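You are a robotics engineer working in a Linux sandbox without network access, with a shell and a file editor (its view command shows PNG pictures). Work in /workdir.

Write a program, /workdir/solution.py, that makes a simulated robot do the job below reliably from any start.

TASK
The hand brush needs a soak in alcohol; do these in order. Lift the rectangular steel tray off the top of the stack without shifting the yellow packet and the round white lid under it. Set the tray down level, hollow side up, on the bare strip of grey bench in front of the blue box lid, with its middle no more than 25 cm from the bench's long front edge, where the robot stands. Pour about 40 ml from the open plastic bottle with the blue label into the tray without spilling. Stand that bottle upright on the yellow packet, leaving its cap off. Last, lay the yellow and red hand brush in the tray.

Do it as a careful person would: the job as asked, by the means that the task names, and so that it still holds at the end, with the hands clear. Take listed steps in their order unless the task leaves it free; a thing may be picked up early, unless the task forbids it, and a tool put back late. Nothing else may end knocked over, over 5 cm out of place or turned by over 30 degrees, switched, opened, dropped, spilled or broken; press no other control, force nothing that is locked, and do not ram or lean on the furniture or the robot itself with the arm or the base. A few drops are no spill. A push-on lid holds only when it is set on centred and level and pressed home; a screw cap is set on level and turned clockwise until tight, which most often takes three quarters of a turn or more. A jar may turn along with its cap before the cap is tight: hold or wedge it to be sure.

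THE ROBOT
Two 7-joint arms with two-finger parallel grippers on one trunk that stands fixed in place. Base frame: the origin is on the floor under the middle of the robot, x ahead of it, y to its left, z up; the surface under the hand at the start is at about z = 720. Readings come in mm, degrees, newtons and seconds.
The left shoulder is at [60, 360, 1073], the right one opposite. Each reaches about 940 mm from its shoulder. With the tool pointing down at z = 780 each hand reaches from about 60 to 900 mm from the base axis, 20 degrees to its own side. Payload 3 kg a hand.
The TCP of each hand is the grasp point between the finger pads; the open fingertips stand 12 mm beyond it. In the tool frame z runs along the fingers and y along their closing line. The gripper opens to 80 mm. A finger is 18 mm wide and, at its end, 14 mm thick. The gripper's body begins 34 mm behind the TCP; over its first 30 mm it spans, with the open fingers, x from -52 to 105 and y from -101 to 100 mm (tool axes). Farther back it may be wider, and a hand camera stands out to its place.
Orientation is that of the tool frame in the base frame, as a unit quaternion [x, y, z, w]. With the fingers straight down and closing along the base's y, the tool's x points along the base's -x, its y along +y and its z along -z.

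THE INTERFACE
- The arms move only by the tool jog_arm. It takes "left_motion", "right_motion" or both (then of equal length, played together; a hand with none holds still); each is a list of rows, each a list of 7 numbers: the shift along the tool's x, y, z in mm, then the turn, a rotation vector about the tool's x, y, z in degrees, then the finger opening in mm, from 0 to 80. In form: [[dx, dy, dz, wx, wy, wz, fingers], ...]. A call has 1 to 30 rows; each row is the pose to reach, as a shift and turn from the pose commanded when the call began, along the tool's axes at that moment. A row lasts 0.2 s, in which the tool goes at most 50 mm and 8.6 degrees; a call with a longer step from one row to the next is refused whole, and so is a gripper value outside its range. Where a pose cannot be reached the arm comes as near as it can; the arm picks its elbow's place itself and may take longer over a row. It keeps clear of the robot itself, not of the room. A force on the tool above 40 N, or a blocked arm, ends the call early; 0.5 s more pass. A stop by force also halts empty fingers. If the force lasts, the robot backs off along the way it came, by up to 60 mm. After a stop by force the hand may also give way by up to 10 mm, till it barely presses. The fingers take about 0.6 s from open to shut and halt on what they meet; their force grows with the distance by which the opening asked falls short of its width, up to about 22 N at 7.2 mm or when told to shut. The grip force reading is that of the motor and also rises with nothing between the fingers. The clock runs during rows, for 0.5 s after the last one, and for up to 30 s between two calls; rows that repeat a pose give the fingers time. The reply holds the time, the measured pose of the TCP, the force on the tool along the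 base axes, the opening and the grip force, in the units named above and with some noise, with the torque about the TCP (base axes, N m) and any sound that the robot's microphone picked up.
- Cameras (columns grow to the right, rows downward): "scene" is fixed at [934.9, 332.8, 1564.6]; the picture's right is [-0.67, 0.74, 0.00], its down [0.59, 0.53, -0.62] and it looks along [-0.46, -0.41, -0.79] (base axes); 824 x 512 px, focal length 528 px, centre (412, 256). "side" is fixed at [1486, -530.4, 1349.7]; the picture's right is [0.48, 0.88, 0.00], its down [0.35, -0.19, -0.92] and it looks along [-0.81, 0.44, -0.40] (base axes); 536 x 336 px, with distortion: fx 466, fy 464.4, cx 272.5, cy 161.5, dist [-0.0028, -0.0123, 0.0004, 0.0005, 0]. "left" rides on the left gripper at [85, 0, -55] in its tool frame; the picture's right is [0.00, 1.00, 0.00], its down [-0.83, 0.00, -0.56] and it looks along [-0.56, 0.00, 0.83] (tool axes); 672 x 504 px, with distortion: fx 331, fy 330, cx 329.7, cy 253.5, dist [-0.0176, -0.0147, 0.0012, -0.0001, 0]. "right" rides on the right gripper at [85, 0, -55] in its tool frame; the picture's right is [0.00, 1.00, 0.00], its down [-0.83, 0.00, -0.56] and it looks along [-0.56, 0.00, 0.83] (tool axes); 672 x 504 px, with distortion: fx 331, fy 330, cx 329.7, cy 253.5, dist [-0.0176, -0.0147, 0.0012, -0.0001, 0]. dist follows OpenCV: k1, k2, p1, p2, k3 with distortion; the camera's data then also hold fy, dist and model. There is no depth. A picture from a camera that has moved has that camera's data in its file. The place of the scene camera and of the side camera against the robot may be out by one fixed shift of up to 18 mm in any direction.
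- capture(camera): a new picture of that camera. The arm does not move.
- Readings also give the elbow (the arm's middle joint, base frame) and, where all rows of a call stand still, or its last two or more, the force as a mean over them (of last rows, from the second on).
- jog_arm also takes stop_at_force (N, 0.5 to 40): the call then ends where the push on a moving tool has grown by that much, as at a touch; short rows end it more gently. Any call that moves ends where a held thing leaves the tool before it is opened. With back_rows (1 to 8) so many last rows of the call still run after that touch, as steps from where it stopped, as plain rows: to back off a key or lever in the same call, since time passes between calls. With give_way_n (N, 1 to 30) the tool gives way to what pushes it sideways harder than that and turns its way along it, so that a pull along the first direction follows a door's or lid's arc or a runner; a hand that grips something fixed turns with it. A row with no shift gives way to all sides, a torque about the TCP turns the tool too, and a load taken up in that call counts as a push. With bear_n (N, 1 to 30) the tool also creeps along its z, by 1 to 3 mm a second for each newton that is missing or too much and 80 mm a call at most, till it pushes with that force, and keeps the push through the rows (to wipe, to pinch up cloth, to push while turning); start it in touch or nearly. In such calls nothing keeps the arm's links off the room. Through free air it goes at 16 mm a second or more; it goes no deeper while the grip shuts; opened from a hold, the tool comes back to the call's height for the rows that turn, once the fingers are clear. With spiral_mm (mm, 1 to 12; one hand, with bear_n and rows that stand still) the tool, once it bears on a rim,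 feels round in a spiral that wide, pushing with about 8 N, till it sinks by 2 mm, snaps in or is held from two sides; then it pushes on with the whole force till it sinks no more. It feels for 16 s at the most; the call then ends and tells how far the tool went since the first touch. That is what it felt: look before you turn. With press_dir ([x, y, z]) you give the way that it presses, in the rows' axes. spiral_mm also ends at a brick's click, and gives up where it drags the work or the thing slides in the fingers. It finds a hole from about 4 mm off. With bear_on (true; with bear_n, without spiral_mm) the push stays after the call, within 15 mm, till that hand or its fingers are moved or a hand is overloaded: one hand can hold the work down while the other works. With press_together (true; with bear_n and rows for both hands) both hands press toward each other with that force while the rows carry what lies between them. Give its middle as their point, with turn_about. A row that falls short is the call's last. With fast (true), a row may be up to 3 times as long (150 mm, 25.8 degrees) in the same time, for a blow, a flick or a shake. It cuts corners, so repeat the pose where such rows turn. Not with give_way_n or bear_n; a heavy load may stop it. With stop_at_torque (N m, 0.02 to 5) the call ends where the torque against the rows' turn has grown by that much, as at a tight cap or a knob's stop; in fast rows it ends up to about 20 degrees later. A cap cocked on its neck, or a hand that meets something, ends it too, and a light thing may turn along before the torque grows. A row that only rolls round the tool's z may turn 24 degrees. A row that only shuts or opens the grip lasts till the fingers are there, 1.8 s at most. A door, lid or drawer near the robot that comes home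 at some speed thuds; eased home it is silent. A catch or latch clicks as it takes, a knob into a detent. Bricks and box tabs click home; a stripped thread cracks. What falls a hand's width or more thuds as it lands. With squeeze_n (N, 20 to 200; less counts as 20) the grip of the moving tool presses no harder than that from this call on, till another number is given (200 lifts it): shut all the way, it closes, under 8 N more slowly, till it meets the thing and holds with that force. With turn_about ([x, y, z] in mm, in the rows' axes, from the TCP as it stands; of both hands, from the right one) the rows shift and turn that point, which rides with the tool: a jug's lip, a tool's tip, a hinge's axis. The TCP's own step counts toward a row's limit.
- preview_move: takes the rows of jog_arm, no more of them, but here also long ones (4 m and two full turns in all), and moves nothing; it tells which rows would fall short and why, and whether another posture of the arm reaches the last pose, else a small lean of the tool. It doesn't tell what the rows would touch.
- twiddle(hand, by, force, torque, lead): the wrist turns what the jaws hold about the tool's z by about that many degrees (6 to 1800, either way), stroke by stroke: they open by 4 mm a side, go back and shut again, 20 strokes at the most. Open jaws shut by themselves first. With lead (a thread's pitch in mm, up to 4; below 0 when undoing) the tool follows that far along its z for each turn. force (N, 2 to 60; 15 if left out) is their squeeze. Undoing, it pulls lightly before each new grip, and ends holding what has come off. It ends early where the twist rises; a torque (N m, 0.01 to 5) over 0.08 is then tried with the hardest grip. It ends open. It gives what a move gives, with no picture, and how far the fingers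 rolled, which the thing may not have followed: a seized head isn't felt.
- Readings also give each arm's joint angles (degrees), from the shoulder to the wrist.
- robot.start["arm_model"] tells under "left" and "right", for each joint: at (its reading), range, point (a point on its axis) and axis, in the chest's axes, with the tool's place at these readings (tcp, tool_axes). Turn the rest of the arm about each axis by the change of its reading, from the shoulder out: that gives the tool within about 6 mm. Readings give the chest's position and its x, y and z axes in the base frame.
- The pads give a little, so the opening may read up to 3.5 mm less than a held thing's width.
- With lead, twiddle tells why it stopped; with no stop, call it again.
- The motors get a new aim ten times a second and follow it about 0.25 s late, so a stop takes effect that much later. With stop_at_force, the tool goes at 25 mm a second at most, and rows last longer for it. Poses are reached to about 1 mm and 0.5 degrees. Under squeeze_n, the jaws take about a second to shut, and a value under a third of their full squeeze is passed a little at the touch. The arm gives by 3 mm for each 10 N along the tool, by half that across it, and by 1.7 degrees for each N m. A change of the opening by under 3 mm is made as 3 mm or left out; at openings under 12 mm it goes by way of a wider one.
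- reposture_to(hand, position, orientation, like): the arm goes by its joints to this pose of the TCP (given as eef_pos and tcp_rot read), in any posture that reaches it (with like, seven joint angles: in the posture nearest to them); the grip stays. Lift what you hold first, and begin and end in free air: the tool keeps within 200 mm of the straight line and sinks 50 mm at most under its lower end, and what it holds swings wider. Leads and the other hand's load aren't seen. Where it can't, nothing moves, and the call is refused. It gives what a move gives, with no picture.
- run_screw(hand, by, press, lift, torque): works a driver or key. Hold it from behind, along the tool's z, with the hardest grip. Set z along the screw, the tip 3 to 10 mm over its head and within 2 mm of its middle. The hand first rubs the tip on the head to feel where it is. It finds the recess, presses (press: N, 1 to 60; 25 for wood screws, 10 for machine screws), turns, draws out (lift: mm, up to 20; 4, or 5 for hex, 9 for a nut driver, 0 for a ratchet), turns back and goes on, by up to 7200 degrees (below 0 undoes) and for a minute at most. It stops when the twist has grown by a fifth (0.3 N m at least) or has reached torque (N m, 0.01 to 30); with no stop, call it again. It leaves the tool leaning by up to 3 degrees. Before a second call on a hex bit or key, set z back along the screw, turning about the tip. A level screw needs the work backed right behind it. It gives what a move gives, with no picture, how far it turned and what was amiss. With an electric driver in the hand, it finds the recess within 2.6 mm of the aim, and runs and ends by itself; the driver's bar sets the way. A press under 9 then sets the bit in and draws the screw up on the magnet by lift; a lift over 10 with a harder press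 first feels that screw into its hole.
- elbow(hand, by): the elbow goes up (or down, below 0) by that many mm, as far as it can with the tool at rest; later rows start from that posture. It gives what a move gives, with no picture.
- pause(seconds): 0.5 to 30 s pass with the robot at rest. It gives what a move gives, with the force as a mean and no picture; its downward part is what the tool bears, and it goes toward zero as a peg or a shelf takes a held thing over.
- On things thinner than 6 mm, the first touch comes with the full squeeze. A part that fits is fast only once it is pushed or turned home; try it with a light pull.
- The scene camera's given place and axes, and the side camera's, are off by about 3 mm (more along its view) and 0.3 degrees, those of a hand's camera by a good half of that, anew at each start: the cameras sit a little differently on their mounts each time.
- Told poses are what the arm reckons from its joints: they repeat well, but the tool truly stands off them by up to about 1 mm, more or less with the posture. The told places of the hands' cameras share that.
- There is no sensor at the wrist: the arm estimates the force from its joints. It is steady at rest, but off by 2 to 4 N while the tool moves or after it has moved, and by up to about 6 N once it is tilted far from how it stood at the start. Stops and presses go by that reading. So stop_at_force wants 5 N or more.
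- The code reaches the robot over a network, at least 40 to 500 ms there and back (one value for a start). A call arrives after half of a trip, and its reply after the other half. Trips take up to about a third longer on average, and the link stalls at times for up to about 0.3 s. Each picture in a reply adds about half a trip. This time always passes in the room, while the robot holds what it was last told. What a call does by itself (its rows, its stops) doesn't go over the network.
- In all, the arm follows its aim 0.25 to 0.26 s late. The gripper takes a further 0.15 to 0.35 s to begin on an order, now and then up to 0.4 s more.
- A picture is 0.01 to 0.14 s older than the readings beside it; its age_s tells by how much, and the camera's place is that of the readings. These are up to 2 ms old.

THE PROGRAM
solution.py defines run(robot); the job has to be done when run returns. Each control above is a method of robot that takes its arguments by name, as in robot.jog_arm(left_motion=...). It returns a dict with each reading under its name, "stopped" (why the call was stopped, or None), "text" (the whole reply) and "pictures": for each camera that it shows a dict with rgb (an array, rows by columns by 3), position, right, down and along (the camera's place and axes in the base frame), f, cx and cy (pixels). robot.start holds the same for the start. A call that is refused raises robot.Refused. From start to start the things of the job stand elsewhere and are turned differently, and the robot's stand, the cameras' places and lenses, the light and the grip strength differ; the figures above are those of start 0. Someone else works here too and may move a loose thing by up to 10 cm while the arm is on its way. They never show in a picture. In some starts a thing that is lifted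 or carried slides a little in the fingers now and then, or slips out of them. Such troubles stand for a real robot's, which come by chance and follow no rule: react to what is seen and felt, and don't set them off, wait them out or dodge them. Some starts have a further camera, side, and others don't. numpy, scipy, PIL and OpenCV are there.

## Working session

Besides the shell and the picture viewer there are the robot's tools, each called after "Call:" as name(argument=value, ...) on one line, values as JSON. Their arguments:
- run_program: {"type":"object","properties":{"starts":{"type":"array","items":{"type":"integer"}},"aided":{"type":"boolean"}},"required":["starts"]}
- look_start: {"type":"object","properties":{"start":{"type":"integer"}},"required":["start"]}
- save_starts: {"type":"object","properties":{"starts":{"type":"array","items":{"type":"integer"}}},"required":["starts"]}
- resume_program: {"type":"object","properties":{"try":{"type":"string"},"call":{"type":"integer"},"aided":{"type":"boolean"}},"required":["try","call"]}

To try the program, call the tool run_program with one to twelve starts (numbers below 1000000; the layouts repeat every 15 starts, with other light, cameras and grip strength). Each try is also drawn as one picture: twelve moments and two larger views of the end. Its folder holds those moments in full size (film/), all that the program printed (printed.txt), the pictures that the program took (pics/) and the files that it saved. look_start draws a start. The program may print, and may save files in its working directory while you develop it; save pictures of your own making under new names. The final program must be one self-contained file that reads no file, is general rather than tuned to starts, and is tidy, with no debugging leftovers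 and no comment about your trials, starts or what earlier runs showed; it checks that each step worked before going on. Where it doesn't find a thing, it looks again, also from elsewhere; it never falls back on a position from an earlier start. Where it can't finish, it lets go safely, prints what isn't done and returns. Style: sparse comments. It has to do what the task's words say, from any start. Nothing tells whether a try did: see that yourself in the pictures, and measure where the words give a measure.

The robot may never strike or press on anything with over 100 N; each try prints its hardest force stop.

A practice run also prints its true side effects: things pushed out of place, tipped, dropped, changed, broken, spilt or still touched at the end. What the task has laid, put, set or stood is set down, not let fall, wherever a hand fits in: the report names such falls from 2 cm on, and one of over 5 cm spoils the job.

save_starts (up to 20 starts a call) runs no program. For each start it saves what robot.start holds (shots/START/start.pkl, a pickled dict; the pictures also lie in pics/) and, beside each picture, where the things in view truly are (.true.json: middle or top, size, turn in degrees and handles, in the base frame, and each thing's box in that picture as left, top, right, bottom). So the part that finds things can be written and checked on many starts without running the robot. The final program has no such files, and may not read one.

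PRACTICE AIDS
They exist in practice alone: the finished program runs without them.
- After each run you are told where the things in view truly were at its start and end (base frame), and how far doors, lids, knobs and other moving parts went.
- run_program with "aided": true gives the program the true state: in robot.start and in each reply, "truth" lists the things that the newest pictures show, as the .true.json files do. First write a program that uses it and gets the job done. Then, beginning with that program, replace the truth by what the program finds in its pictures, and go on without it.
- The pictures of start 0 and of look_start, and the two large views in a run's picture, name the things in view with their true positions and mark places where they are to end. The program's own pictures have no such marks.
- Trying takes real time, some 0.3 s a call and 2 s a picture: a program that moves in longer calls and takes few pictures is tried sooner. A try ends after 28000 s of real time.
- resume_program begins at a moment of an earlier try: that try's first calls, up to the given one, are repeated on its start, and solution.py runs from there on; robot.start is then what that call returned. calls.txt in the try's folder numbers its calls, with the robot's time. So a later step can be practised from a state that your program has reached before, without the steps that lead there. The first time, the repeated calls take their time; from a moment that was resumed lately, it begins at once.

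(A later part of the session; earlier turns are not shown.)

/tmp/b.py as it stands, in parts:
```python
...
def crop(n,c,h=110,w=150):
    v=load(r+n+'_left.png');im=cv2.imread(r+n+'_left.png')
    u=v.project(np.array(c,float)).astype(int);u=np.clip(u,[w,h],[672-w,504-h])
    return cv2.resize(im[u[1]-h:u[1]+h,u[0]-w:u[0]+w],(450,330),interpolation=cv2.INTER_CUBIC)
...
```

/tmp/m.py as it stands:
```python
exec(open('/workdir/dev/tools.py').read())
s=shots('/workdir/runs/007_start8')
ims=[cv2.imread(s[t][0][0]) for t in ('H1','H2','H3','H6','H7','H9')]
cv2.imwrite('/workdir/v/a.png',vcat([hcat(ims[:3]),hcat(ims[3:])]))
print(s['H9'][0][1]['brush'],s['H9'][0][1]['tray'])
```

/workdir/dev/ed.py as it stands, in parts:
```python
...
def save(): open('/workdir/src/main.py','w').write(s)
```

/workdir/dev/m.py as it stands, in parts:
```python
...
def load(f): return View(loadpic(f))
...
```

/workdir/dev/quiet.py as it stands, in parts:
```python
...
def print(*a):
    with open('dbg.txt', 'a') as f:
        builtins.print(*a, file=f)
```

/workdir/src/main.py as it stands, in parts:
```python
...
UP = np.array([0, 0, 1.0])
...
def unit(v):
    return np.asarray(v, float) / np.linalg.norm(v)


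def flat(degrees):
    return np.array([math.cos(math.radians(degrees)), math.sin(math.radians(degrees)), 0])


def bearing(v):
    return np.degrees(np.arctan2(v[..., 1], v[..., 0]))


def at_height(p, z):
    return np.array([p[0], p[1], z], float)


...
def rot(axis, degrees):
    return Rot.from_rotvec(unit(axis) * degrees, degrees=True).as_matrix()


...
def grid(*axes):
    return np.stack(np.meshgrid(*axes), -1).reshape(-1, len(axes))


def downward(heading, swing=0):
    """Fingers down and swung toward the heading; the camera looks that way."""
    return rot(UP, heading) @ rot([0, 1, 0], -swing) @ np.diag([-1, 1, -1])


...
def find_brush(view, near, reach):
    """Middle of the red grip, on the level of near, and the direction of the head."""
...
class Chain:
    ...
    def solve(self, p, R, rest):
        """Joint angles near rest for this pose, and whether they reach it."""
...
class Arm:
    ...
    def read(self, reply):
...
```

Call:
run_program(starts=[30147,30148,30149,30150,30151,30152,30153,30154,30155,30156,30157,30158])

```text
start 30147: the program ran to its end; ended at 144 s after 105 calls; force stops 0; side effects: none; picture: runs/051_start30147/film.png
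truly, at the start (base frame, mm): steel dish for used swabs middle [380.0, -50.0, 771.0], turned -90.0 degrees; bench front top [378.0, 120.0, 720.0], turned -90.0 degrees; alcohol refill bottle middle [348.0, -279.0, 795.0], turned 98.0 degrees; yellow taped packet middle [380.0, -50.0, 747.0], turned -90.0 degrees; yellow hand brush middle [820.0, 12.0, 732.0], turned -73.0 degrees; black right sandal middle [716.0, 209.0, 760.0], turned 136.0 degrees; pale blue toothbrush middle [715.0, 41.0, 727.0], turned 95.0 degrees; steel pump dish middle [930.0, 192.0, 815.0], slid to -0.0 (shut 0.0, open 6.0); steel pump collar middle [930.0, 192.0, 768.0], turned -81.0 degrees; blue screw cap middle [500.0, -300.0, 728.0], turned -90.0 degrees; yellow tape roll middle [780.0, -98.0, 735.0], turned -50.0 degrees; white bowl middle [918.0, 80.0, 750.0], turned -90.0 degrees; glass pump bottle middle [930.0, 192.0, 760.0], turned -81.0 degrees; white wipe middle [775.0, -141.0, 750.0], its own corners [[769.0, -63.0, 747.0], [708.0, -205.0, 721.0], [821.0, -229.0, 720.0], [794.0, -69.0, 744.0]], 58% lying open; cotton swab middle [868.0, 339.0, 747.0], turned -74.0 degrees; cotton swab middle [867.0, 334.0, 741.0], turned -66.0 degrees
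truly, at the end (base frame, mm): steel dish for used swabs middle [404.0, 166.0, 729.0], turned -90.0 degrees; bench front top [378.0, 120.0, 720.0], turned -90.0 degrees; alcohol refill bottle middle [379.0, -55.0, 837.0], turned 110.0 degrees; yellow taped packet middle [380.0, -50.0, 747.0], turned -90.0 degrees; yellow hand brush middle [404.0, 189.0, 738.0], turned -90.0 degrees; blue screw cap middle [500.0, -300.0, 728.0], turned -90.0 degrees; cream brush cup middle [610.0, -620.0, 768.0], turned -90.0 degrees; white pail lid middle [380.0, -50.0, 726.0], turned -90.0 degrees
truly, parts that move: steel pump dish slides from 0 (shut) to 6 (open) mm: -0 at the start, -0 to -0 on the way, -0 at the end
Poured about 38 ml.
All steps are done.

start 30148: the program ran to its end; ended at 165 s after 118 calls; force stops 0; side effects: none; picture: runs/051_start30148/film.png
truly, at the start (base frame, mm): steel dish for used swabs middle [380.0, 0.0, 771.0], turned -90.0 degrees; bench front top [378.0, 170.0, 720.0], turned -90.0 degrees; alcohol refill bottle middle [346.0, -385.0, 795.0], turned -36.0 degrees; yellow taped packet middle [380.0, 0.0, 747.0], turned -90.0 degrees; yellow hand brush middle [820.0, 62.0, 732.0], turned -73.0 degrees; blue screw cap middle [500.0, -250.0, 728.0], turned -90.0 degrees; black right sandal middle [716.0, 259.0, 760.0], turned 136.0 degrees; pale blue toothbrush middle [715.0, 91.0, 727.0], turned 95.0 degrees; white pail lid middle [380.0, 0.0, 726.0], turned -90.0 degrees
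truly, at the end (base frame, mm): steel dish for used swabs middle [404.0, 215.0, 729.0], turned -90.0 degrees; bench front top [378.0, 170.0, 720.0], turned -90.0 degrees; alcohol refill bottle middle [378.0, -5.0, 837.0], turned -20.0 degrees; yellow taped packet middle [380.0, 0.0, 747.0], turned -90.0 degrees; yellow hand brush middle [402.0, 238.0, 738.0], turned -91.0 degrees; blue screw cap middle [500.0, -250.0, 728.0], turned -90.0 degrees; cream brush cup middle [610.0, -570.0, 768.0], turned -90.0 degrees; black right sandal middle [716.0, 259.0, 760.0], turned 136.0 degrees
truly, parts that move: steel pump dish slides from 0 (shut) to 6 (open) mm: -0 at the start, -0 to -0 on the way, -0 at the end
Poured about 40 ml.
All steps are done.

start 30149: the program ran to its end; ended at 143 s after 104 calls; force stops 0; side effects: none; picture: runs/051_start30149/film.png
truly, at the start (base frame, mm): steel dish for used swabs middle [380.0, 50.0, 771.0], turned -90.0 degrees; bench front top [378.0, 220.0, 720.0], turned -90.0 degrees; alcohol refill bottle middle [456.0, -298.0, 795.0], turned 76.0 degrees; yellow taped packet middle [380.0, 50.0, 747.0], turned -90.0 degrees; yellow hand brush middle [820.0, 112.0, 732.0], turned -73.0 degrees; black right sandal middle [716.0, 310.0, 760.0], turned 136.0 degrees; blue screw cap middle [500.0, -200.0, 728.0], turned -90.0 degrees; pale blue toothbrush middle [715.0, 141.0, 727.0], turned 95.0 degrees; white pail lid middle [380.0, 50.0, 726.0], turned -90.0 degrees
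truly, at the end (base frame, mm): steel dish for used swabs middle [406.0, 263.0, 729.0], turned -90.0 degrees; bench front top [378.0, 220.0, 720.0], turned -90.0 degrees; alcohol refill bottle middle [377.0, 50.0, 837.0], turned 109.0 degrees; yellow taped packet middle [380.0, 50.0, 747.0], turned -90.0 degrees; yellow hand brush middle [404.0, 284.0, 738.0], turned -91.0 degrees; blue screw cap middle [500.0, -200.0, 728.0], turned -90.0 degrees; cream brush cup middle [610.0, -520.0, 768.0], turned -90.0 degrees; black right sandal middle [716.0, 310.0, 760.0], turned 136.0 degrees
truly, parts that move: steel pump dish slides from 0 (shut) to 6 (open) mm: -0 at the start, -0 to -0 on the way, -0 at the end
Poured about 38 ml.
All steps are done.

start 30150: the program ran to its end; ended at 140 s after 104 calls; force stops 0; side effects: none; picture: runs/051_start30150/film.png
truly, at the start (base frame, mm): steel dish for used swabs middle [380.0, 0.0, 771.0], turned -90.0 degrees; bench front top [378.0, 170.0, 720.0], turned -90.0 degrees; alcohol refill bottle middle [275.0, -195.0, 795.0], turned 88.0 degrees; yellow taped packet middle [380.0, 0.0, 747.0], turned -90.0 degrees; yellow hand brush middle [820.0, 62.0, 732.0], turned -73.0 degrees; black right sandal middle [716.0, 259.0, 760.0], turned 136.0 degrees; blue screw cap middle [500.0, -250.0, 728.0], turned -90.0 degrees; white wipe middle [775.0, -91.0, 750.0], its own corners [[769.0, -13.0, 747.0], [708.0, -155.0, 721.0], [822.0, -179.0, 720.0], [794.0, -19.0, 744.0]], 58% lying open; pale blue toothbrush middle [715.0, 91.0, 727.0], turned 95.0 degrees; steel pump dish middle [930.0, 242.0, 815.0], slid to -0.0 (shut 0.0, open 6.0); steel pump collar middle [930.0, 242.0, 768.0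], turned -81.0 degrees; yellow tape roll middle [780.0, -48.0, 735.0], turned -50.0 degrees
truly, at the end (base frame, mm): steel dish for used swabs middle [405.0, 214.0, 729.0], turned -90.0 degrees; bench front top [378.0, 170.0, 720.0], turned -90.0 degrees; alcohol refill bottle middle [379.0, -2.0, 837.0], turned 89.0 degrees; yellow taped packet middle [380.0, 0.0, 747.0], turned -90.0 degrees; yellow hand brush middle [404.0, 236.0, 738.0], turned -91.0 degrees; blue screw cap middle [500.0, -250.0, 728.0], turned -90.0 degrees; cream brush cup middle [610.0, -570.0, 768.0], turned -90.0 degrees; black right sandal middle [716.0, 259.0, 760.0], turned 136.0 degrees
truly, parts that move: steel pump dish slides from 0 (shut) to 6 (open) mm: -0 at the start, -0 to -0 on the way, -0 at the end
Poured about 41 ml.
All steps are done.

start 30151: the program ran to its end; ended at 144 s after 104 calls; force stops 0; side effects: none; picture: runs/051_start30151/film.png
truly, at the start (base frame, mm): steel dish for used swabs middle [430.0, 50.0, 771.0], turned -90.0 degrees; bench front top [428.0, 220.0, 720.0], turned -90.0 degrees; alcohol refill bottle middle [386.0, -75.0, 795.0], turned -88.0 degrees; yellow taped packet middle [430.0, 50.0, 747.0], turned -90.0 degrees; yellow hand brush middle [870.0, 112.0, 732.0], turned -73.0 degrees; blue screw cap middle [550.0, -200.0, 728.0], turned -90.0 degrees; black right sandal middle [766.0, 309.0, 760.0], turned 136.0 degrees; pale blue toothbrush middle [765.0, 141.0, 727.0], turned 95.0 degrees; white pail lid middle [430.0, 50.0, 726.0], turned -90.0 degrees
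truly, at the end (base frame, mm): steel dish for used swabs middle [455.0, 262.0, 729.0], turned -90.0 degrees; bench front top [428.0, 220.0, 720.0], turned -90.0 degrees; alcohol refill bottle middle [429.0, 46.0, 837.0], turned -78.0 degrees; yellow taped packet middle [430.0, 50.0, 747.0], turned -90.0 degrees; yellow hand brush middle [455.0, 286.0, 738.0], turned -90.0 degrees; blue screw cap middle [550.0, -200.0, 728.0], turned -90.0 degrees; cream brush cup middle [660.0, -520.0, 768.0], turned -90.0 degrees; black right sandal middle [766.0, 309.0, 760.0], turned 136.0 degrees
truly, parts that move: steel pump dish slides from 0 (shut) to 6 (open) mm: -0 at the start, -0 to -0 on the way, -0 at the end
Poured about 35 ml.
All steps are done.

start 30152: the program ran to its end; ended at 143 s after 105 calls; force stops 0; side effects: none; picture: runs/051_start30152/film.png
truly, at the start (base frame, mm): steel dish for used swabs middle [430.0, 50.0, 771.0], turned -90.0 degrees; bench front top [428.0, 220.0, 720.0], turned -90.0 degrees; alcohol refill bottle middle [393.0, -254.0, 795.0], turned 8.0 degrees; yellow taped packet middle [430.0, 50.0, 747.0], turned -90.0 degrees; yellow hand brush middle [870.0, 112.0, 732.0], turned -73.0 degrees; blue screw cap middle [550.0, -200.0, 728.0], turned -90.0 degrees; black right sandal middle [766.0, 309.0, 760.0], turned 136.0 degrees; white pail lid middle [430.0, 50.0, 726.0], turned -90.0 degrees; pale blue toothbrush middle [765.0, 141.0, 727.0], turned 95.0 degrees; white wipe middle [825.0, -41.0, 750.0], its own corners [[820.0, 37.0, 747.0], [758.0, -105.0, 721.0], [872.0, -129.0, 720.0], [844.0, 31.0, 744.0]], 58% lying open
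truly, at the end (base frame, mm): steel dish for used swabs middle [456.0, 264.0, 729.0], turned -90.0 degrees; bench front top [428.0, 220.0, 720.0], turned -90.0 degrees; alcohol refill bottle middle [431.0, 48.0, 837.0], turned 20.0 degrees; yellow taped packet middle [430.0, 50.0, 747.0], turned -90.0 degrees; yellow hand brush middle [456.0, 284.0, 738.0], turned -90.0 degrees; blue screw cap middle [550.0, -200.0, 728.0], turned -90.0 degrees; cream brush cup middle [660.0, -520.0, 768.0], turned -90.0 degrees; black right sandal middle [766.0, 309.0, 760.0], turned 136.0 degrees
truly, parts that move: steel pump dish slides from 0 (shut) to 6 (open) mm: -0 at the start, -0 to -0 on the way, -0 at the end
Poured about 43 ml.
All steps are done.

start 30153: the program ran to its end; ended at 200 s after 117 calls; force stops 0; side effects: none; picture: runs/051_start30153/film.png
truly, at the start (base frame, mm): steel dish for used swabs middle [380.0, 0.0, 771.0], turned -90.0 degrees; bench front top [378.0, 170.0, 720.0], turned -90.0 degrees; alcohol refill bottle middle [483.0, -346.0, 795.0], turned -1.0 degrees; yellow taped packet middle [380.0, 0.0, 747.0], turned -90.0 degrees; yellow hand brush middle [820.0, 62.0, 732.0], turned -73.0 degrees; black right sandal middle [716.0, 259.0, 760.0], turned 136.0 degrees; blue screw cap middle [500.0, -250.0, 728.0], turned -90.0 degrees; steel pump dish middle [930.0, 242.0, 815.0], slid to -0.0 (shut 0.0, open 6.0); pale blue toothbrush middle [715.0, 91.0, 727.0], turned 95.0 degrees; steel pump collar middle [930.0, 242.0, 768.0], turned -81.0 degrees; cotton swab middle [868.0, 389.0, 747.0], turned -74.0 degrees; cotton swab middle [867.0, 384.0, 741.0], turned -66.0 degrees; cotton swab middle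 [865.0, 395.0, 743.0], turned -99.0 degrees; cotton swab middle [870.0, 394.0, 743.0], turned -99.0 degrees; cotton swab middle [871.0, 386.0, 741.0], turned -66.0 degrees; cotton swab middle [876.0, 397.0, 746.0], turned -99.0 degrees
truly, at the end (base frame, mm): steel dish for used swabs middle [406.0, 214.0, 729.0], turned -90.0 degrees; bench front top [378.0, 170.0, 720.0], turned -90.0 degrees; alcohol refill bottle middle [379.0, -4.0, 837.0], turned 33.0 degrees; yellow taped packet middle [380.0, 0.0, 747.0], turned -90.0 degrees; yellow hand brush middle [405.0, 236.0, 738.0], turned -90.0 degrees; blue screw cap middle [500.0, -250.0, 728.0], turned -90.0 degrees; cream brush cup middle [610.0, -570.0, 768.0], turned -90.0 degrees; black right sandal middle [716.0, 259.0, 760.0], turned 136.0 degrees
truly, parts that move: steel pump dish slides from 0 (shut) to 6 (open) mm: -0 at the start, -0 to -0 on the way, -0 at the end
Poured about 40 ml.
All steps are done.

start 30154: the program ran to its end; ended at 156 s after 104 calls; force stops 0; side effects: none; picture: runs/051_start30154/film.png
truly, at the start (base frame, mm): steel dish for used swabs middle [380.0, 50.0, 771.0], turned -90.0 degrees; bench front top [378.0, 220.0, 720.0], turned -90.0 degrees; alcohol refill bottle middle [420.0, -232.0, 795.0], turned 78.0 degrees; yellow taped packet middle [380.0, 50.0, 747.0], turned -90.0 degrees; yellow hand brush middle [820.0, 112.0, 732.0], turned -73.0 degrees; black right sandal middle [716.0, 310.0, 760.0], turned 136.0 degrees; pale blue toothbrush middle [715.0, 141.0, 727.0], turned 95.0 degrees; blue screw cap middle [500.0, -200.0, 728.0], turned -90.0 degrees; white pail lid middle [380.0, 50.0, 726.0], turned -90.0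 degrees; white wipe middle [775.0, -41.0, 750.0], its own corners [[770.0, 37.0, 747.0], [708.0, -105.0, 721.0], [822.0, -129.0, 720.0], [794.0, 31.0, 744.0]], 58% lying open
truly, at the end (base frame, mm): steel dish for used swabs middle [404.0, 266.0, 729.0], turned -90.0 degrees; bench front top [378.0, 220.0, 720.0], turned -90.0 degrees; alcohol refill bottle middle [379.0, 47.0, 837.0], turned 103.0 degrees; yellow taped packet middle [380.0, 50.0, 747.0], turned -90.0 degrees; yellow hand brush middle [403.0, 288.0, 738.0], turned -91.0 degrees; blue screw cap middle [500.0, -200.0, 728.0], turned -90.0 degrees; cream brush cup middle [610.0, -520.0, 768.0], turned -90.0 degrees; black right sandal middle [716.0, 310.0, 760.0], turned 136.0 degrees
truly, parts that move: steel pump dish slides from 0 (shut) to 6 (open) mm: -0 at the start, -0 to -0 on the way, -0 at the end
Poured about 42 ml.
All steps are done.

start 30155: the program ran to its end; ended at 169 s after 108 calls; force stops 0; side effects: none; picture: runs/051_start30155/film.png
truly, at the start (base frame, mm): steel dish for used swabs middle [380.0, 0.0, 771.0], turned -90.0 degrees; bench front top [378.0, 170.0, 720.0], turned -90.0 degrees; alcohol refill bottle middle [402.0, -351.0, 795.0], turned 105.0 degrees; yellow taped packet middle [380.0, 0.0, 747.0], turned -90.0 degrees; yellow hand brush middle [820.0, 62.0, 732.0], turned -73.0 degrees; blue screw cap middle [500.0, -250.0, 728.0], turned -90.0 degrees; white wipe middle [775.0, -91.0, 750.0], its own corners [[769.0, -13.0, 747.0], [708.0, -155.0, 721.0], [822.0, -179.0, 720.0], [794.0, -19.0, 744.0]], 58% lying open; yellow tape roll middle [780.0, -48.0, 735.0], turned -50.0 degrees; black right sandal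 middle [716.0, 259.0, 760.0], turned 136.0 degrees; white pail lid middle [380.0, 0.0, 726.0], turned -90.0 degrees; cream brush cup middle [610.0, -570.0, 768.0], turned -90.0 degrees; pale blue toothbrush middle [715.0, 91.0, 727.0], turned 95.0 degrees
truly, at the end (base frame, mm): steel dish for used swabs middle [405.0, 215.0, 729.0], turned -90.0 degrees; bench front top [378.0, 170.0, 720.0], turned -90.0 degrees; alcohol refill bottle middle [379.0, -4.0, 837.0], turned 125.0 degrees; yellow taped packet middle [380.0, 0.0, 747.0], turned -90.0 degrees; yellow hand brush middle [403.0, 237.0, 738.0], turned -91.0 degrees; blue screw cap middle [500.0, -250.0, 728.0], turned -90.0 degrees; cream brush cup middle [610.0, -570.0, 768.0], turned -90.0 degrees; black right sandal middle [716.0, 259.0, 760.0], turned 136.0 degrees
truly, parts that move: steel pump dish slides from 0 (shut) to 6 (open) mm: -0 at the start, -0 to -0 on the way, -0 at the end
Poured about 35 ml.
All steps are done.

start 30156: the program ran to its end; ended at 148 s after 104 calls; force stops 0; side effects: none; picture: runs/051_start30156/film.png
truly, at the start (base frame, mm): steel dish for used swabs middle [380.0, 0.0, 771.0], turned -90.0 degrees; bench front top [378.0, 170.0, 720.0], turned -90.0 degrees; alcohol refill bottle middle [362.0, -130.0, 795.0], turned 14.0 degrees; yellow taped packet middle [380.0, 0.0, 747.0], turned -90.0 degrees; yellow hand brush middle [820.0, 62.0, 732.0], turned -73.0 degrees; blue screw cap middle [500.0, -250.0, 728.0], turned -90.0 degrees; black right sandal middle [716.0, 259.0, 760.0], turned 136.0 degrees; white wipe middle [775.0, -91.0, 750.0], its own corners [[769.0, -13.0, 747.0], [708.0, -155.0, 721.0], [822.0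, -179.0, 720.0], [794.0, -19.0, 744.0]], 58% lying open; white pail lid middle [380.0, 0.0, 726.0], turned -90.0 degrees; yellow tape roll middle [780.0, -48.0, 735.0], turned -50.0 degrees; pale blue toothbrush middle [715.0, 91.0, 727.0], turned 95.0 degrees
truly, at the end (base frame, mm): steel dish for used swabs middle [405.0, 214.0, 729.0], turned -90.0 degrees; bench front top [378.0, 170.0, 720.0], turned -90.0 degrees; alcohol refill bottle middle [378.0, -3.0, 837.0], turned 29.0 degrees; yellow taped packet middle [380.0, 0.0, 747.0], turned -90.0 degrees; yellow hand brush middle [404.0, 236.0, 738.0], turned -90.0 degrees; blue screw cap middle [500.0, -250.0, 728.0], turned -90.0 degrees; cream brush cup middle [610.0, -570.0, 768.0], turned -90.0 degrees; black right sandal middle [716.0, 259.0, 760.0], turned 136.0 degrees
truly, parts that move: steel pump dish slides from 0 (shut) to 6 (open) mm: -0 at the start, -0 to -0 on the way, -0 at the end
Poured about 37 ml.
All steps are done.

start 30157: the program ran to its end; ended at 178 s after 104 calls; force stops 0; side effects: none; picture: runs/051_start30157/film.png
truly, at the start (base frame, mm): steel dish for used swabs middle [380.0, 0.0, 771.0], turned -90.0 degrees; bench front top [378.0, 170.0, 720.0], turned -90.0 degrees; alcohol refill bottle middle [504.0, -39.0, 795.0], turned -101.0 degrees; yellow taped packet middle [380.0, 0.0, 747.0], turned -90.0 degrees; yellow hand brush middle [820.0, 62.0, 732.0], turned -73.0 degrees; black right sandal middle [716.0, 260.0, 760.0], turned 136.0 degrees; blue screw cap middle [500.0, -250.0, 728.0], turned -90.0 degrees; white wipe middle [775.0, -91.0, 750.0], its own corners [[770.0, -13.0, 747.0], [708.0, -155.0, 721.0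], [822.0, -179.0, 720.0], [794.0, -19.0, 744.0]], 58% lying open; steel pump dish middle [930.0, 242.0, 815.0], slid to -0.0 (shut 0.0, open 6.0)
truly, at the end (base frame, mm): steel dish for used swabs middle [407.0, 216.0, 729.0], turned -90.0 degrees; bench front top [378.0, 170.0, 720.0], turned -90.0 degrees; alcohol refill bottle middle [379.0, -4.0, 837.0], turned -57.0 degrees; yellow taped packet middle [380.0, 0.0, 747.0], turned -90.0 degrees; yellow hand brush middle [407.0, 239.0, 738.0], turned -90.0 degrees; blue screw cap middle [500.0, -250.0, 728.0], turned -90.0 degrees; cream brush cup middle [610.0, -570.0, 768.0], turned -90.0 degrees; black right sandal middle [716.0, 260.0, 760.0], turned 136.0 degrees
truly, parts that move: steel pump dish slides from 0 (shut) to 6 (open) mm: -0 at the start, -0 to -0 on the way, -0 at the end
Poured about 39 ml.
All steps are done.

start 30158: the program ran to its end; ended at 245 s after 149 calls; force stops 0; side effects: hand brush tipped; picture: runs/051_start30158/film.png
truly, at the start (base frame, mm): steel dish for used swabs middle [430.0, 50.0, 771.0], turned -90.0 degrees; bench front top [428.0, 220.0, 720.0], turned -90.0 degrees; alcohol refill bottle middle [383.0, -257.0, 795.0], turned 8.0 degrees; yellow taped packet middle [430.0, 50.0, 747.0], turned -90.0 degrees; yellow hand brush middle [870.0, 112.0, 732.0], turned -73.0 degrees; blue screw cap middle [550.0, -200.0, 728.0], turned -90.0 degrees; white wipe middle [825.0, -41.0, 750.0], its own corners [[820.0, 37.0, 747.0], [758.0, -105.0, 721.0], [872.0, -129.0, 720.0], [844.0, 31.0, 744.0]], 58% lying open; white pail lid middle [430.0, 50.0, 726.0], turned -90.0 degrees; black right sandal middle [766.0, 310.0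, 760.0], turned 136.0 degrees; pale blue toothbrush middle [765.0, 141.0, 727.0], turned 95.0 degrees; yellow tape roll middle [830.0, 2.0, 735.0], turned -50.0 degrees; cream brush cup middle [660.0, -520.0, 768.0], turned -90.0 degrees
truly, at the end (base frame, mm): steel dish for used swabs middle [453.0, 263.0, 729.0], turned -90.0 degrees; bench front top [428.0, 220.0, 720.0], turned -90.0 degrees; alcohol refill bottle middle [431.0, 48.0, 837.0], turned 16.0 degrees; yellow taped packet middle [430.0, 50.0, 747.0], turned -90.0 degrees; yellow hand brush middle [907.0, 151.0, 731.0], turned -76.0 degrees; pale blue toothbrush middle [765.0, 141.0, 727.0], turned 95.0 degrees; white bowl middle [968.0, 180.0, 750.0], turned -90.0 degrees; steel pump dish middle [980.0, 292.0, 815.0], slid to -0.0 (shut 0.0, open 6.0); steel pump collar middle [980.0, 292.0, 768.0], turned -81.0 degrees; black right sandal middle [766.0, 310.0, 760.0], turned 136.0 degrees; glass pump bottle middle [980.0, 292.0, 760.0], turned -81.0 degrees; yellow tape roll middle [830.0, 2.0, 735.0], turned -50.0 degrees; black left sandal middle [992.0, 32.0, 760.0], turned 45.0 degrees; white wipe middle [825.0, -41.0, 750.0], its own corners [[820.0, 37.0, 747.0], [758.0, -105.0, 721.0], [872.0, -129.0, 720.0], [844.0, 31.0, 744.0]], 58% lying open; cotton swab middle [917.0, 434.0, 741.0], turned -66.0 degrees; cotton swab middle [918.0, 439.0, 747.0], turned -74.0 degrees
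truly, parts that move: steel pump dish slides from 0 (shut) to 6 (open) mm: -0 at the start, -0 to -0 on the way, -0 at the end
Poured about 42 ml.
Stopped: the brush is out of reach. Not done: lay the brush in the tray.
```

View /workdir/runs/051_start30158/film.png

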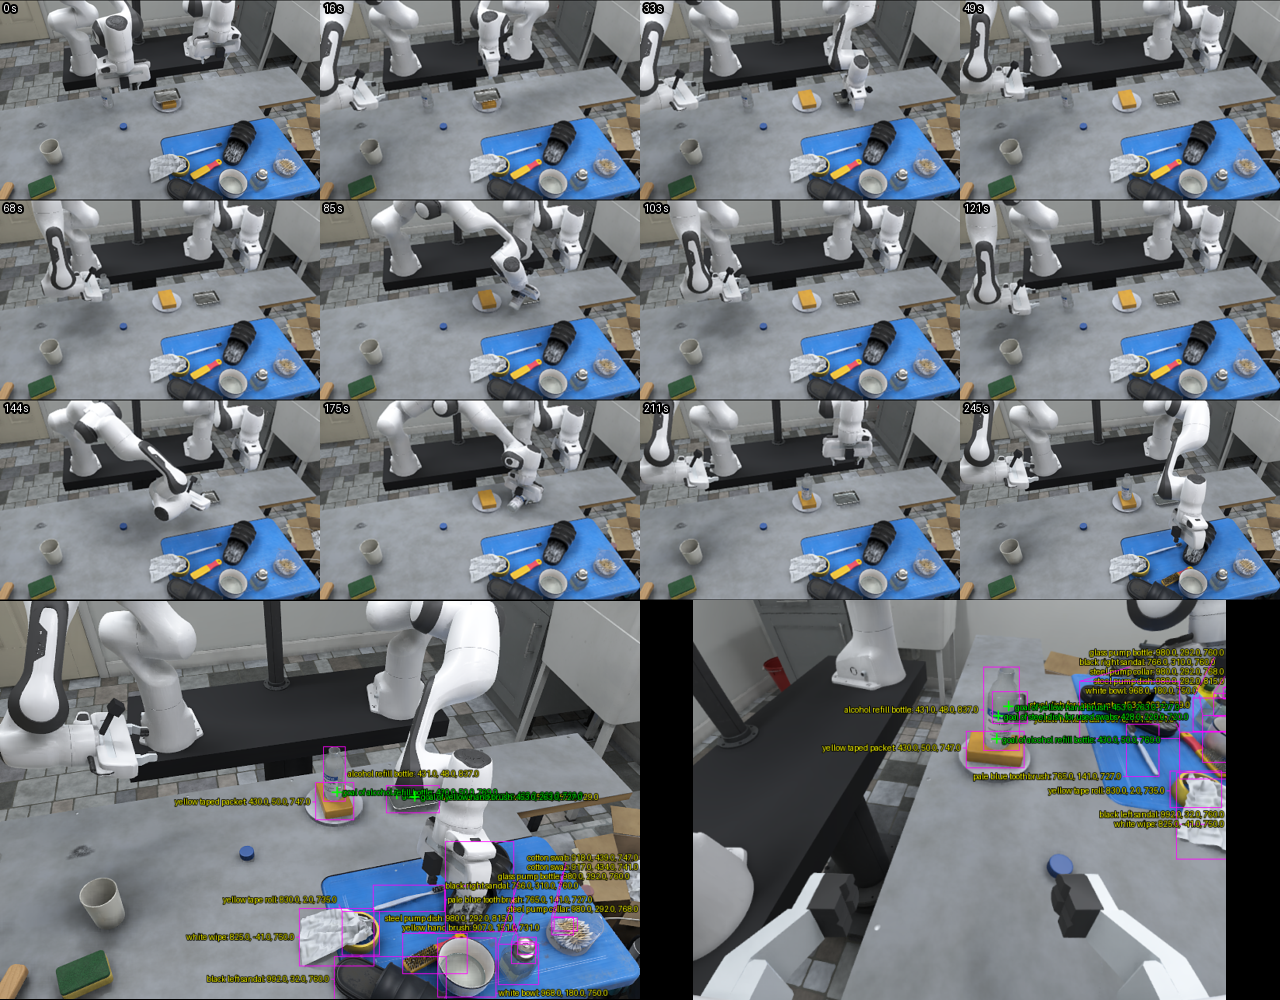

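```bash
cd /workdir; awk 'NR>=84' runs/051_start30158/calls.txt | tr '\n' ';'; echo; ls runs/051_start30158/pics | grep png | tail -30 | tr '\n' ' '; cat src/debug.py; cat src/inject_brush.py
```

```text
84 132.9 s capture;85 134.7 s jog_arm;86 136.4 s jog_arm;87 136.8 s capture;88 137.6 s capture;89 144.2 s jog_arm;90 144.6 s capture;91 146.0 s jog_arm;92 149.0 s pause;93 149.4 s capture;94 150.1 s capture;95 150.7 s capture;96 154.8 s jog_arm;97 155.3 s capture;98 156.0 s capture;99 159.1 s jog_arm;100 159.5 s capture;101 162.4 s jog_arm;102 162.8 s capture;103 165.5 s jog_arm;104 165.9 s capture;105 168.2 s jog_arm;106 168.6 s capture;107 174.7 s pause;108 175.1 s capture;109 181.2 s jog_arm;110 181.7 s capture;111 183.0 s jog_arm;112 185.9 s pause;113 186.3 s capture;114 186.9 s capture;115 189.7 s jog_arm;116 190.1 s capture;117 190.7 s capture;118 192.0 s jog_arm;119 192.4 s capture;120 195.4 s jog_arm;121 197.4 s jog_arm;122 199.4 s jog_arm;123 199.7 s capture;124 201.6 s jog_arm;125 202.0 s capture;126 203.7 s jog_arm;127 204.2 s capture;128 207.1 s jog_arm;129 207.5 s capture;130 211.5 s reposture_to;131 212.0 s capture;132 215.7 s reposture_to;133 216.1 s capture;134 219.4 s jog_arm;135 219.8 s capture;136 221.8 s jog_arm;137 222.2 s capture;138 225.2 s jog_arm;139 227.1 s jog_arm;140 228.8 s jog_arm;141 230.4 s jog_arm;142 232.3 s pause;143 234.2 s jog_arm;144 235.9 s jog_arm;145 237.1 s jog_arm;146 239.8 s reposture_to;147 240.3 s capture;148 243.9 s jog_arm;149 244.3 s capture;
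105_right.png 109_right.png 110_left.png 113_right.png 116_right.png 117_right.png 118_left.png 121_right.png 122_left.png 124_right.png 126_right.png 129_right.png 131_right.png 134_right.png 136_right.png 140_right.png 141_right.png 143_left.png 144_right.png 146_right.png 151_right.png 153_right.png 155_right.png 157_left.png 160_left.png 162_left.png 164_left.png 166_left.png 178_left.png 180_left.png 

import json as _json, os as _os, pickle as _pickle, sys as _sys
_log = open('dbg.txt', 'a')
def _say(*a):
    print(*a, file=_log, flush=True)
def _fmt(x):
    if isinstance(x, (tuple, list)): return '(' + ', '.join(_fmt(y) for y in x) + ')'
    if isinstance(x, np.ndarray):
        if x.shape == (3, 3): return 'R%s' % np.round(Rot.from_matrix(x).as_euler('ZYX', degrees=True), 1).tolist()
        return str(np.round(x, 2).tolist()) if x.size < 8 else 'arr'
    if isinstance(x, float): return '%.2f' % x
    return 'view' if isinstance(x, View) else str(x)
def _wrap(owner, name):
    f = getattr(owner, name) if not isinstance(owner, dict) else owner[name]
    def g(*a, **k):
        r = f(*a, **k)
        _say('  >', name, _fmt(r))
        return r
    owner.__setitem__(name, g) if isinstance(owner, dict) else setattr(owner, name, g)
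for _n in ('find_tray', 'find_bottle', 'find_packet', 'find_brush', 'find_front_edge', 'read_level', 'tilt_leaving'): _wrap(globals(), _n)
for _n in ('tray_grasp', 'carry_tray', 'approach_bottle', 'take_brush', 'brush_in_tray', 'drain', 'watch_tray'): _wrap(Job, _n)
_snap = snap
def snap(*a, **k):
    r = _snap(*a, **k)
    who = _sys._getframe(1).f_code.co_name
    if who not in ('<listcomp>', 'find_tray', 'find_bottle'): _say('    snap', who, _fmt(r))
    else: _fits.append(round(float(r[1]), 2))
    return r
_fits = []
def _depth():
    n, f = 0, _sys._getframe(1)
    while f: n, f = n + 1, f.f_back
    return n
_read = Arm.read
def _read2(self, reply):
    n = self.name
    if _fits: _say('    fits', sorted(_fits)[::-1][:5]); _fits.clear()
    who = [f for f in (_sys._getframe(i).f_code.co_name for i in range(1, 7) if _depth() > i) if f not in ('follow', 'move', '_read2', 'g')][0]
    if who != 'look': _say(f"{reply['time']:.0f} {n[0]} {who} {np.round(reply[n + '_eef_pos']).astype(int).tolist()} q={np.round(reply[n + '_joint angles']).astype(int).tolist()} w={reply[n + '_gripper_width']:.1f}", str(reply['stopped'] or '')[:90])
    _read(self, reply)
Arm.read = _read2
_look = Arm.look
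_shots = []
def _look2(self):
    v = _look(self)
    who = [_sys._getframe(i).f_code.co_name for i in range(1, 4)]
    _shots.append(dict(who=who, hand=self.name, pos=v.pos.tolist(), p=self.p.tolist(), R=self.R.tolist()))
    _json.dump(_shots, open('shots.json', 'w'))
    _say('    pic', len(_shots), self.name)
    return v
Arm.look = _look2
_ls = level_signs
_walls = []
def level_signs(view, foot, axis=UP):
    wall = arc(26.9 - WALL, 0, bearing(foot - view.pos) + np.arange(-85, 86.0))[:, :3]
    g = sample(view.grey, view.project(foot + wall + LEVELS[::-2, None, None] * axis / axis[2]))
    s = _ls(view, foot, axis)
    _walls.append((np.clip((g - np.median(g)) * 4 + 128, 0, 255).astype(np.uint8), s, _sys._getframe(2).f_code.co_name))
    _pickle.dump(_walls, open('walls.pkl', 'wb'))
    return s
_sbd = Job.set_bottle_down
def _sbd2(self, spot, heading):
    views = _sbd(self, spot, heading)
    foot, fit = _snap(views, standing_bottle, spot, [4, 4, 1])
    _say('FINAL LEVEL', end_level := read_level([level_signs(v, foot) for v in views]))
    return views
Job.set_bottle_down = _sbd2

_lower = Arm.lower
def _lower2(self, p, R):
    if self.name == 'left': self.look()
    return _lower(self, p, R)
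Arm.lower = _lower2

_tip = Job.tip
def _tip2(self, end, pace):
    z = self.right.R[:, 2]
    _say('    tilt %.2f hand %.2f slide %.2f -> %.2f' % (self.tilt_now(), math.degrees(math.atan2(-z[2], z @ flat(POUR_HEADING))), self.bottle.slide[3], end))
    return _tip(self, end, pace)
Job.tip = _tip2

def run(robot):
    job = Job(robot)
    job.left.opening = 80
    job.tray = np.array([428, 240, 737.0])
    job.lay_brush()
    print('done')
for _n in ('bristle_side', 'brush_release', 'brush_grasp'): _wrap(Job, _n)
```

```bash
cd /workdir; ls runs/051_start30158/pics | grep png | tail -8; python3 - <<'E'
from PIL import Image
import glob
f=sorted(glob.glob('runs/051_start30158/pics/*_left.png'))[-4:]
im=Image.new('RGB',(1344,1008))
for i,p in enumerate(f): im.paste(Image.open(p),((i%2)*672,(i//2)*504))
im.save('v/a.png'); print(f)
E
ls runs/051_start30158/film
```

```text
155_right.png
157_left.png
160_left.png
162_left.png
164_left.png
166_left.png
178_left.png
180_left.png
['runs/051_start30158/pics/164_left.png', 'runs/051_start30158/pics/166_left.png', 'runs/051_start30158/pics/178_left.png', 'runs/051_start30158/pics/180_left.png']
00_0s.png
01_16s.png
02_33s.png
03_49s.png
04_68s.png
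05_85s.png
06_103s.png
07_121s.png
08_144s.png
09_175s.png
10_211s.png
11_245s.png
```

View /workdir/v/a.png

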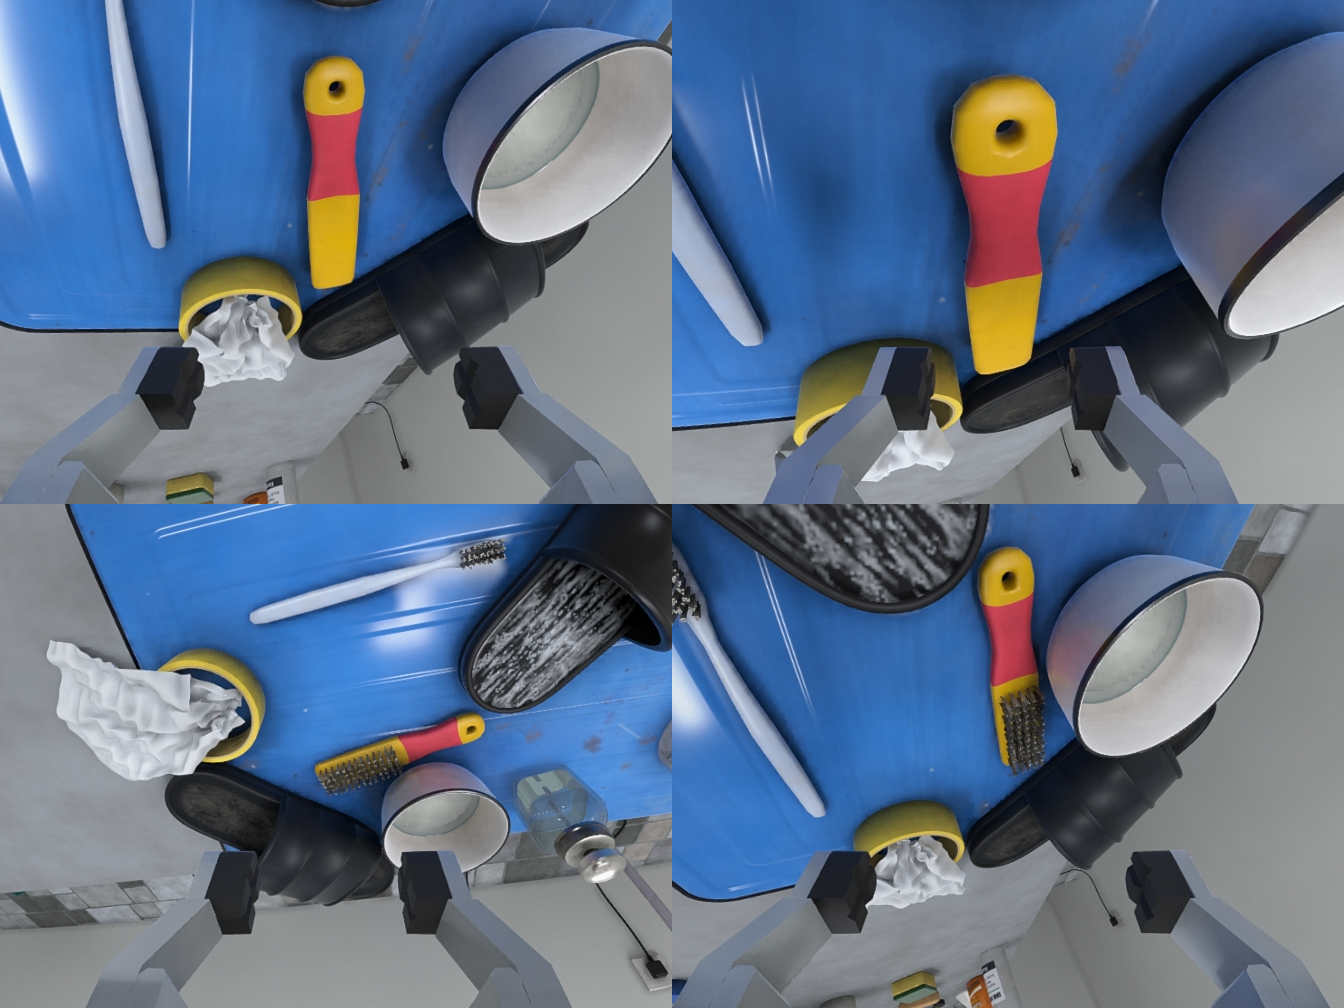

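Call:
save_starts(starts=[30158])

```text
shots/30158: start.pkl, pics/000_scene.true.json, pics/000_right.true.json, pics/000_left.true.json, pics/000_side.true.json
```

```bash
cd /workdir; cat dev/m.py; cat runs/051_start30158/pics/180_left.json | head -c 900; echo; ls shots | head -50 | tr '\n' ' '; cat shots/30158/pics/000_scene.true.json | python3 -c "
import json,sys
d=json.load(sys.stdin)
for t in (d if isinstance(d,list) else d.get('things',d)): print(t)
" | cut -c1-230
```

```text
import sys,json,glob,pickle,os
exec(open('/workdir/src/main.py').read())
np.set_printoptions(precision=1,suppress=True,linewidth=200)
def loadpic(f):
    d=json.load(open(f[:-4]+'.json'));d['rgb']=cv2.imread(f)[:,:,::-1];return d
def load(f): return View(loadpic(f))
def pics(run):
    fs=[f for f in sorted(glob.glob(f'{run}/pics/*.png')) if not os.path.basename(f).startswith('000_')]
    sh=json.load(open(f'{run}/shots.json'))
    return list(zip(fs,sh))
def view_of(f,s):
    v=load(f);v.pos=np.array(s['pos']);v.tool=np.array(s['p']),np.array(s['R']);return v
def hcat(ims):
    H=max(i.shape[0] for i in ims)
    return np.hstack([cv2.copyMakeBorder(i,0,H-i.shape[0],0,0,0) for i in ims])
def vcat(ims):
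    W=max(i.shape[1] for i in ims)
    return np.vstack([cv2.copyMakeBorder(i,0,0,0,W-i.shape[1],0) for i in ims])
def dots(v,pts,im=None,col=(0,255,0)):
    im=np.ascontiguousarray(v.rgb[:,:,::-1]).astype(np.uint8) if im is None else im
    for p in v.project(pts[:,:3]): cv2.circle(im,tuple(np.round(p).astype(int).tolist()),1,col,-1)
    return im
{"position": [822.6, 263.7, 885.8], "right": [0.9297, 0.1298, 0.3447], "down": [-0.1624, -0.6956, 0.6999], "along": [0.3306, -0.7066, -0.6256], "f": 331.0, "cx": 329.7, "cy": 253.5, "fy": 330.0, "dist": [-0.0176, -0.0147, 0.0012, -0.0001, 0], "model": "radial", "age_s": 0.102}
0 1 10 11 12 13 14 15 16 17 18 19 2 3 30158 4 5 6 7 8 9 {'name': 'steel dish for used swabs', 'centre': [430.0, 50.0, 771.0], 'size': [130.0, 90.0, 18.0], 'yaw': -90.0, 'tilt': 0, 'foot_top_z': [762.0, 780.0], 'box': [396, 224, 465, 265]}
{'name': 'bench front', 'top': [428.0, 220.0, 720.0], 'size': [1280.0, 260.0], 'yaw': -90.0}
{'name': 'alcohol refill bottle', 'centre': [383.0, -257.0, 795.0], 'size': [54.0, 53.0, 150.0], 'yaw': 8.0, 'tilt': 0, 'foot_top_z': [720.0, 870.0], 'box': [259, 222, 293, 280]}
{'name': 'yellow taped packet', 'centre': [430.0, 50.0, 747.0], 'size': [75.0, 115.0, 30.0], 'yaw': -90.0, 'tilt': 0, 'foot_top_z': [732.0, 762.0], 'box': [414, 259, 455, 281]}
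{'name': 'yellow hand brush', 'centre': [870.0, 112.0, 732.0], 'size': [155.0, 32.0, 24.0], 'yaw': -73.0, 'tilt': 0, 'foot_top_z': [720.0, 744.0], 'box': [490, 408, 572, 465]}
{'name': 'blue screw cap', 'centre': [550.0, -200.0, 728.0], 'size': [35.0, 35.0, 17.0], 'yaw': -90.0, 'tilt': 0, 'foot_top_z': [720.0, 737.0], 'box': [308, 315, 328, 334]}
{'name': 'white wipe', 'centre': [825.0, -41.0, 750.0], 'corners': [[855.0, 12.0, 745.0], [815.0, 34.0, 748.0], [758.0, -105.0, 721.0], [872.0, -129.0, 720.0]], 'top_z': 772.0, 'own_corners': [[820.0, 37.0, 747.0], [758.0, -105.0,
{'name': 'white pail lid', 'centre': [430.0, 50.0, 726.0], 'size': [156.0, 156.0, 12.0], 'yaw': -90.0, 'tilt': 0, 'foot_top_z': [720.0, 732.0], 'box': [392, 246, 467, 291]}
{'name': 'black right sandal', 'centre': [766.0, 310.0, 760.0], 'size': [270.0, 108.0, 79.0], 'yaw': 136.0, 'tilt': 0, 'foot_top_z': [720.0, 799.0], 'box': [573, 308, 661, 425]}
{'name': 'pale blue toothbrush', 'centre': [765.0, 141.0, 727.0], 'size': [177.0, 12.0, 15.0], 'yaw': 95.0, 'tilt': 0, 'foot_top_z': [720.0, 735.0], 'box': [480, 365, 572, 399]}
{'name': 'yellow tape roll', 'centre': [830.0, 2.0, 735.0], 'size': [88.0, 87.0, 30.0], 'yaw': -50.0, 'tilt': 0, 'foot_top_z': [720.0, 750.0], 'box': [440, 399, 488, 455]}
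{'name': 'cream brush cup', 'centre': [660.0, -520.0, 768.0], 'size': [76.0, 74.0, 95.0], 'yaw': -90.0, 'tilt': 0, 'foot_top_z': [720.0, 815.0], 'box': [102, 356, 161, 423]}
```

```bash
cd /workdir; cat > dev/reach2.py <<'E'
exec(open('/workdir/dev/m.py').read())
st=pickle.load(open('shots/30158/start.pkl','rb'))
ch=Chain(st,'left'); rest=np.array([15,10,10,140,0,40,0.])
print(ch.low,ch.high); print(ch.points)
v=load('runs/051_start30158/pics/178_left.png'); g,h=find_brush(v,np.array([900,150,742.]),220); print(g,h*100)
v2=load('runs/051_start30158/pics/180_left.png'); g2,h2=find_brush(v2,np.array([900,150,730.]),220); print(g2,h2*100)
grip=np.array([904,163,730.]); head=flat(-76)
for off in (32,):
  middle=at_height(grip+off*head,739.5)
  sh=ch.points[1]; outward=unit(at_height(middle-sh,0)); side=np.sign(np.cross(head,-UP)@outward)
  for way in (1,-1):
    print('way',way)
    for lean in (0,10,15,20,25):
      row=[]
      for swing in (0,7,14,20,25,30,35,40,45):
        R=rot(head,lean*side)@downward(bearing(way*head),swing*way)
        tips=grid([-9,9],[-35,35],[12])@R[2]
        p=middle+R[:,2]*(max(721-tips.min(),737)-middle[2])/R[2,2]
        lo,hi=-120,120
        for _ in range(7):
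            m=(lo+hi)/2
            if ch.solve(p+m*outward,R,rest)[1]: lo=m
            else: hi=m
        row.append('%5.0f'%lo)
      print(lean,*row)
E
python3 dev/reach2.py
```

```text
[-164.  -99. -164.    6. -164.  -33. -209.] [164.  99. 164. 174. 164. 179. 119.]
[[  60.   360.2 1073. ]
 [  60.   360.2 1073. ]
 [  21.9  365.9 1386.6]
 [ 100.8  344.1 1396.6]
 [ 457.1  248.3 1261.8]
 [ 457.1  248.3 1261.8]
 [ 542.2  225.9 1154.8]]
[888.4 176.8 742. ] [ 13.8 -99.   -0. ]
[898.1 178.8 730. ] [ 14.3 -99.   -0. ]
way 1
0   -84   -75   -66   -60   -54   -51   -49   -47   -45
10   -58   -47   -39   -34   -30   -26   -24   -24   -24
15   -45   -36   -26   -21   -19   -15   -15   -13   -15
20   -32   -22   -15   -11    -8    -6    -4    -4    -4
25   -21   -11    -6     0     2     4     6     6     4
way -1
0   -84   -75   -66   -60   -54   -51   -49   -47   -45
10   -60   -47   -39   -34   -30   -26   -24   -24   -24
15   -49   -36   -26   -22   -19   -15   -15   -13   -15
20   -41   -22   -15   -11    -8    -6    -4    -4    -6
25   -38   -13    -6     0     2     4     4     6     4
```

```bash
cd /workdir; python3 - <<'E'
from PIL import Image
a=Image.open('runs/051_start30158/film/10_211s.png'); b=Image.open('runs/050_start146/film/10_189s.png'); c=Image.open('runs/051_start30158/film/04_68s.png'); print(a.size)
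d=Image.open('shots/30158/pics/000_side.png'); print(d.size)
e=Image.open('shots/30158/pics/000_scene.png')
im=Image.new('RGB',(1500,1000))
im.paste(d.resize((1072,672)),(0,0)); im.paste(a.crop((0,60,250,260)).resize((400,320)),(1080,0)); im.paste(b.crop((350,200,600,420)).resize((420,370)),(1080,330))
im.paste(e.crop((200,0,560,200)).resize((590,328)),(0,672))
im.save('v/a.png')
E
```

```text
(640, 400)
(536, 336)
```

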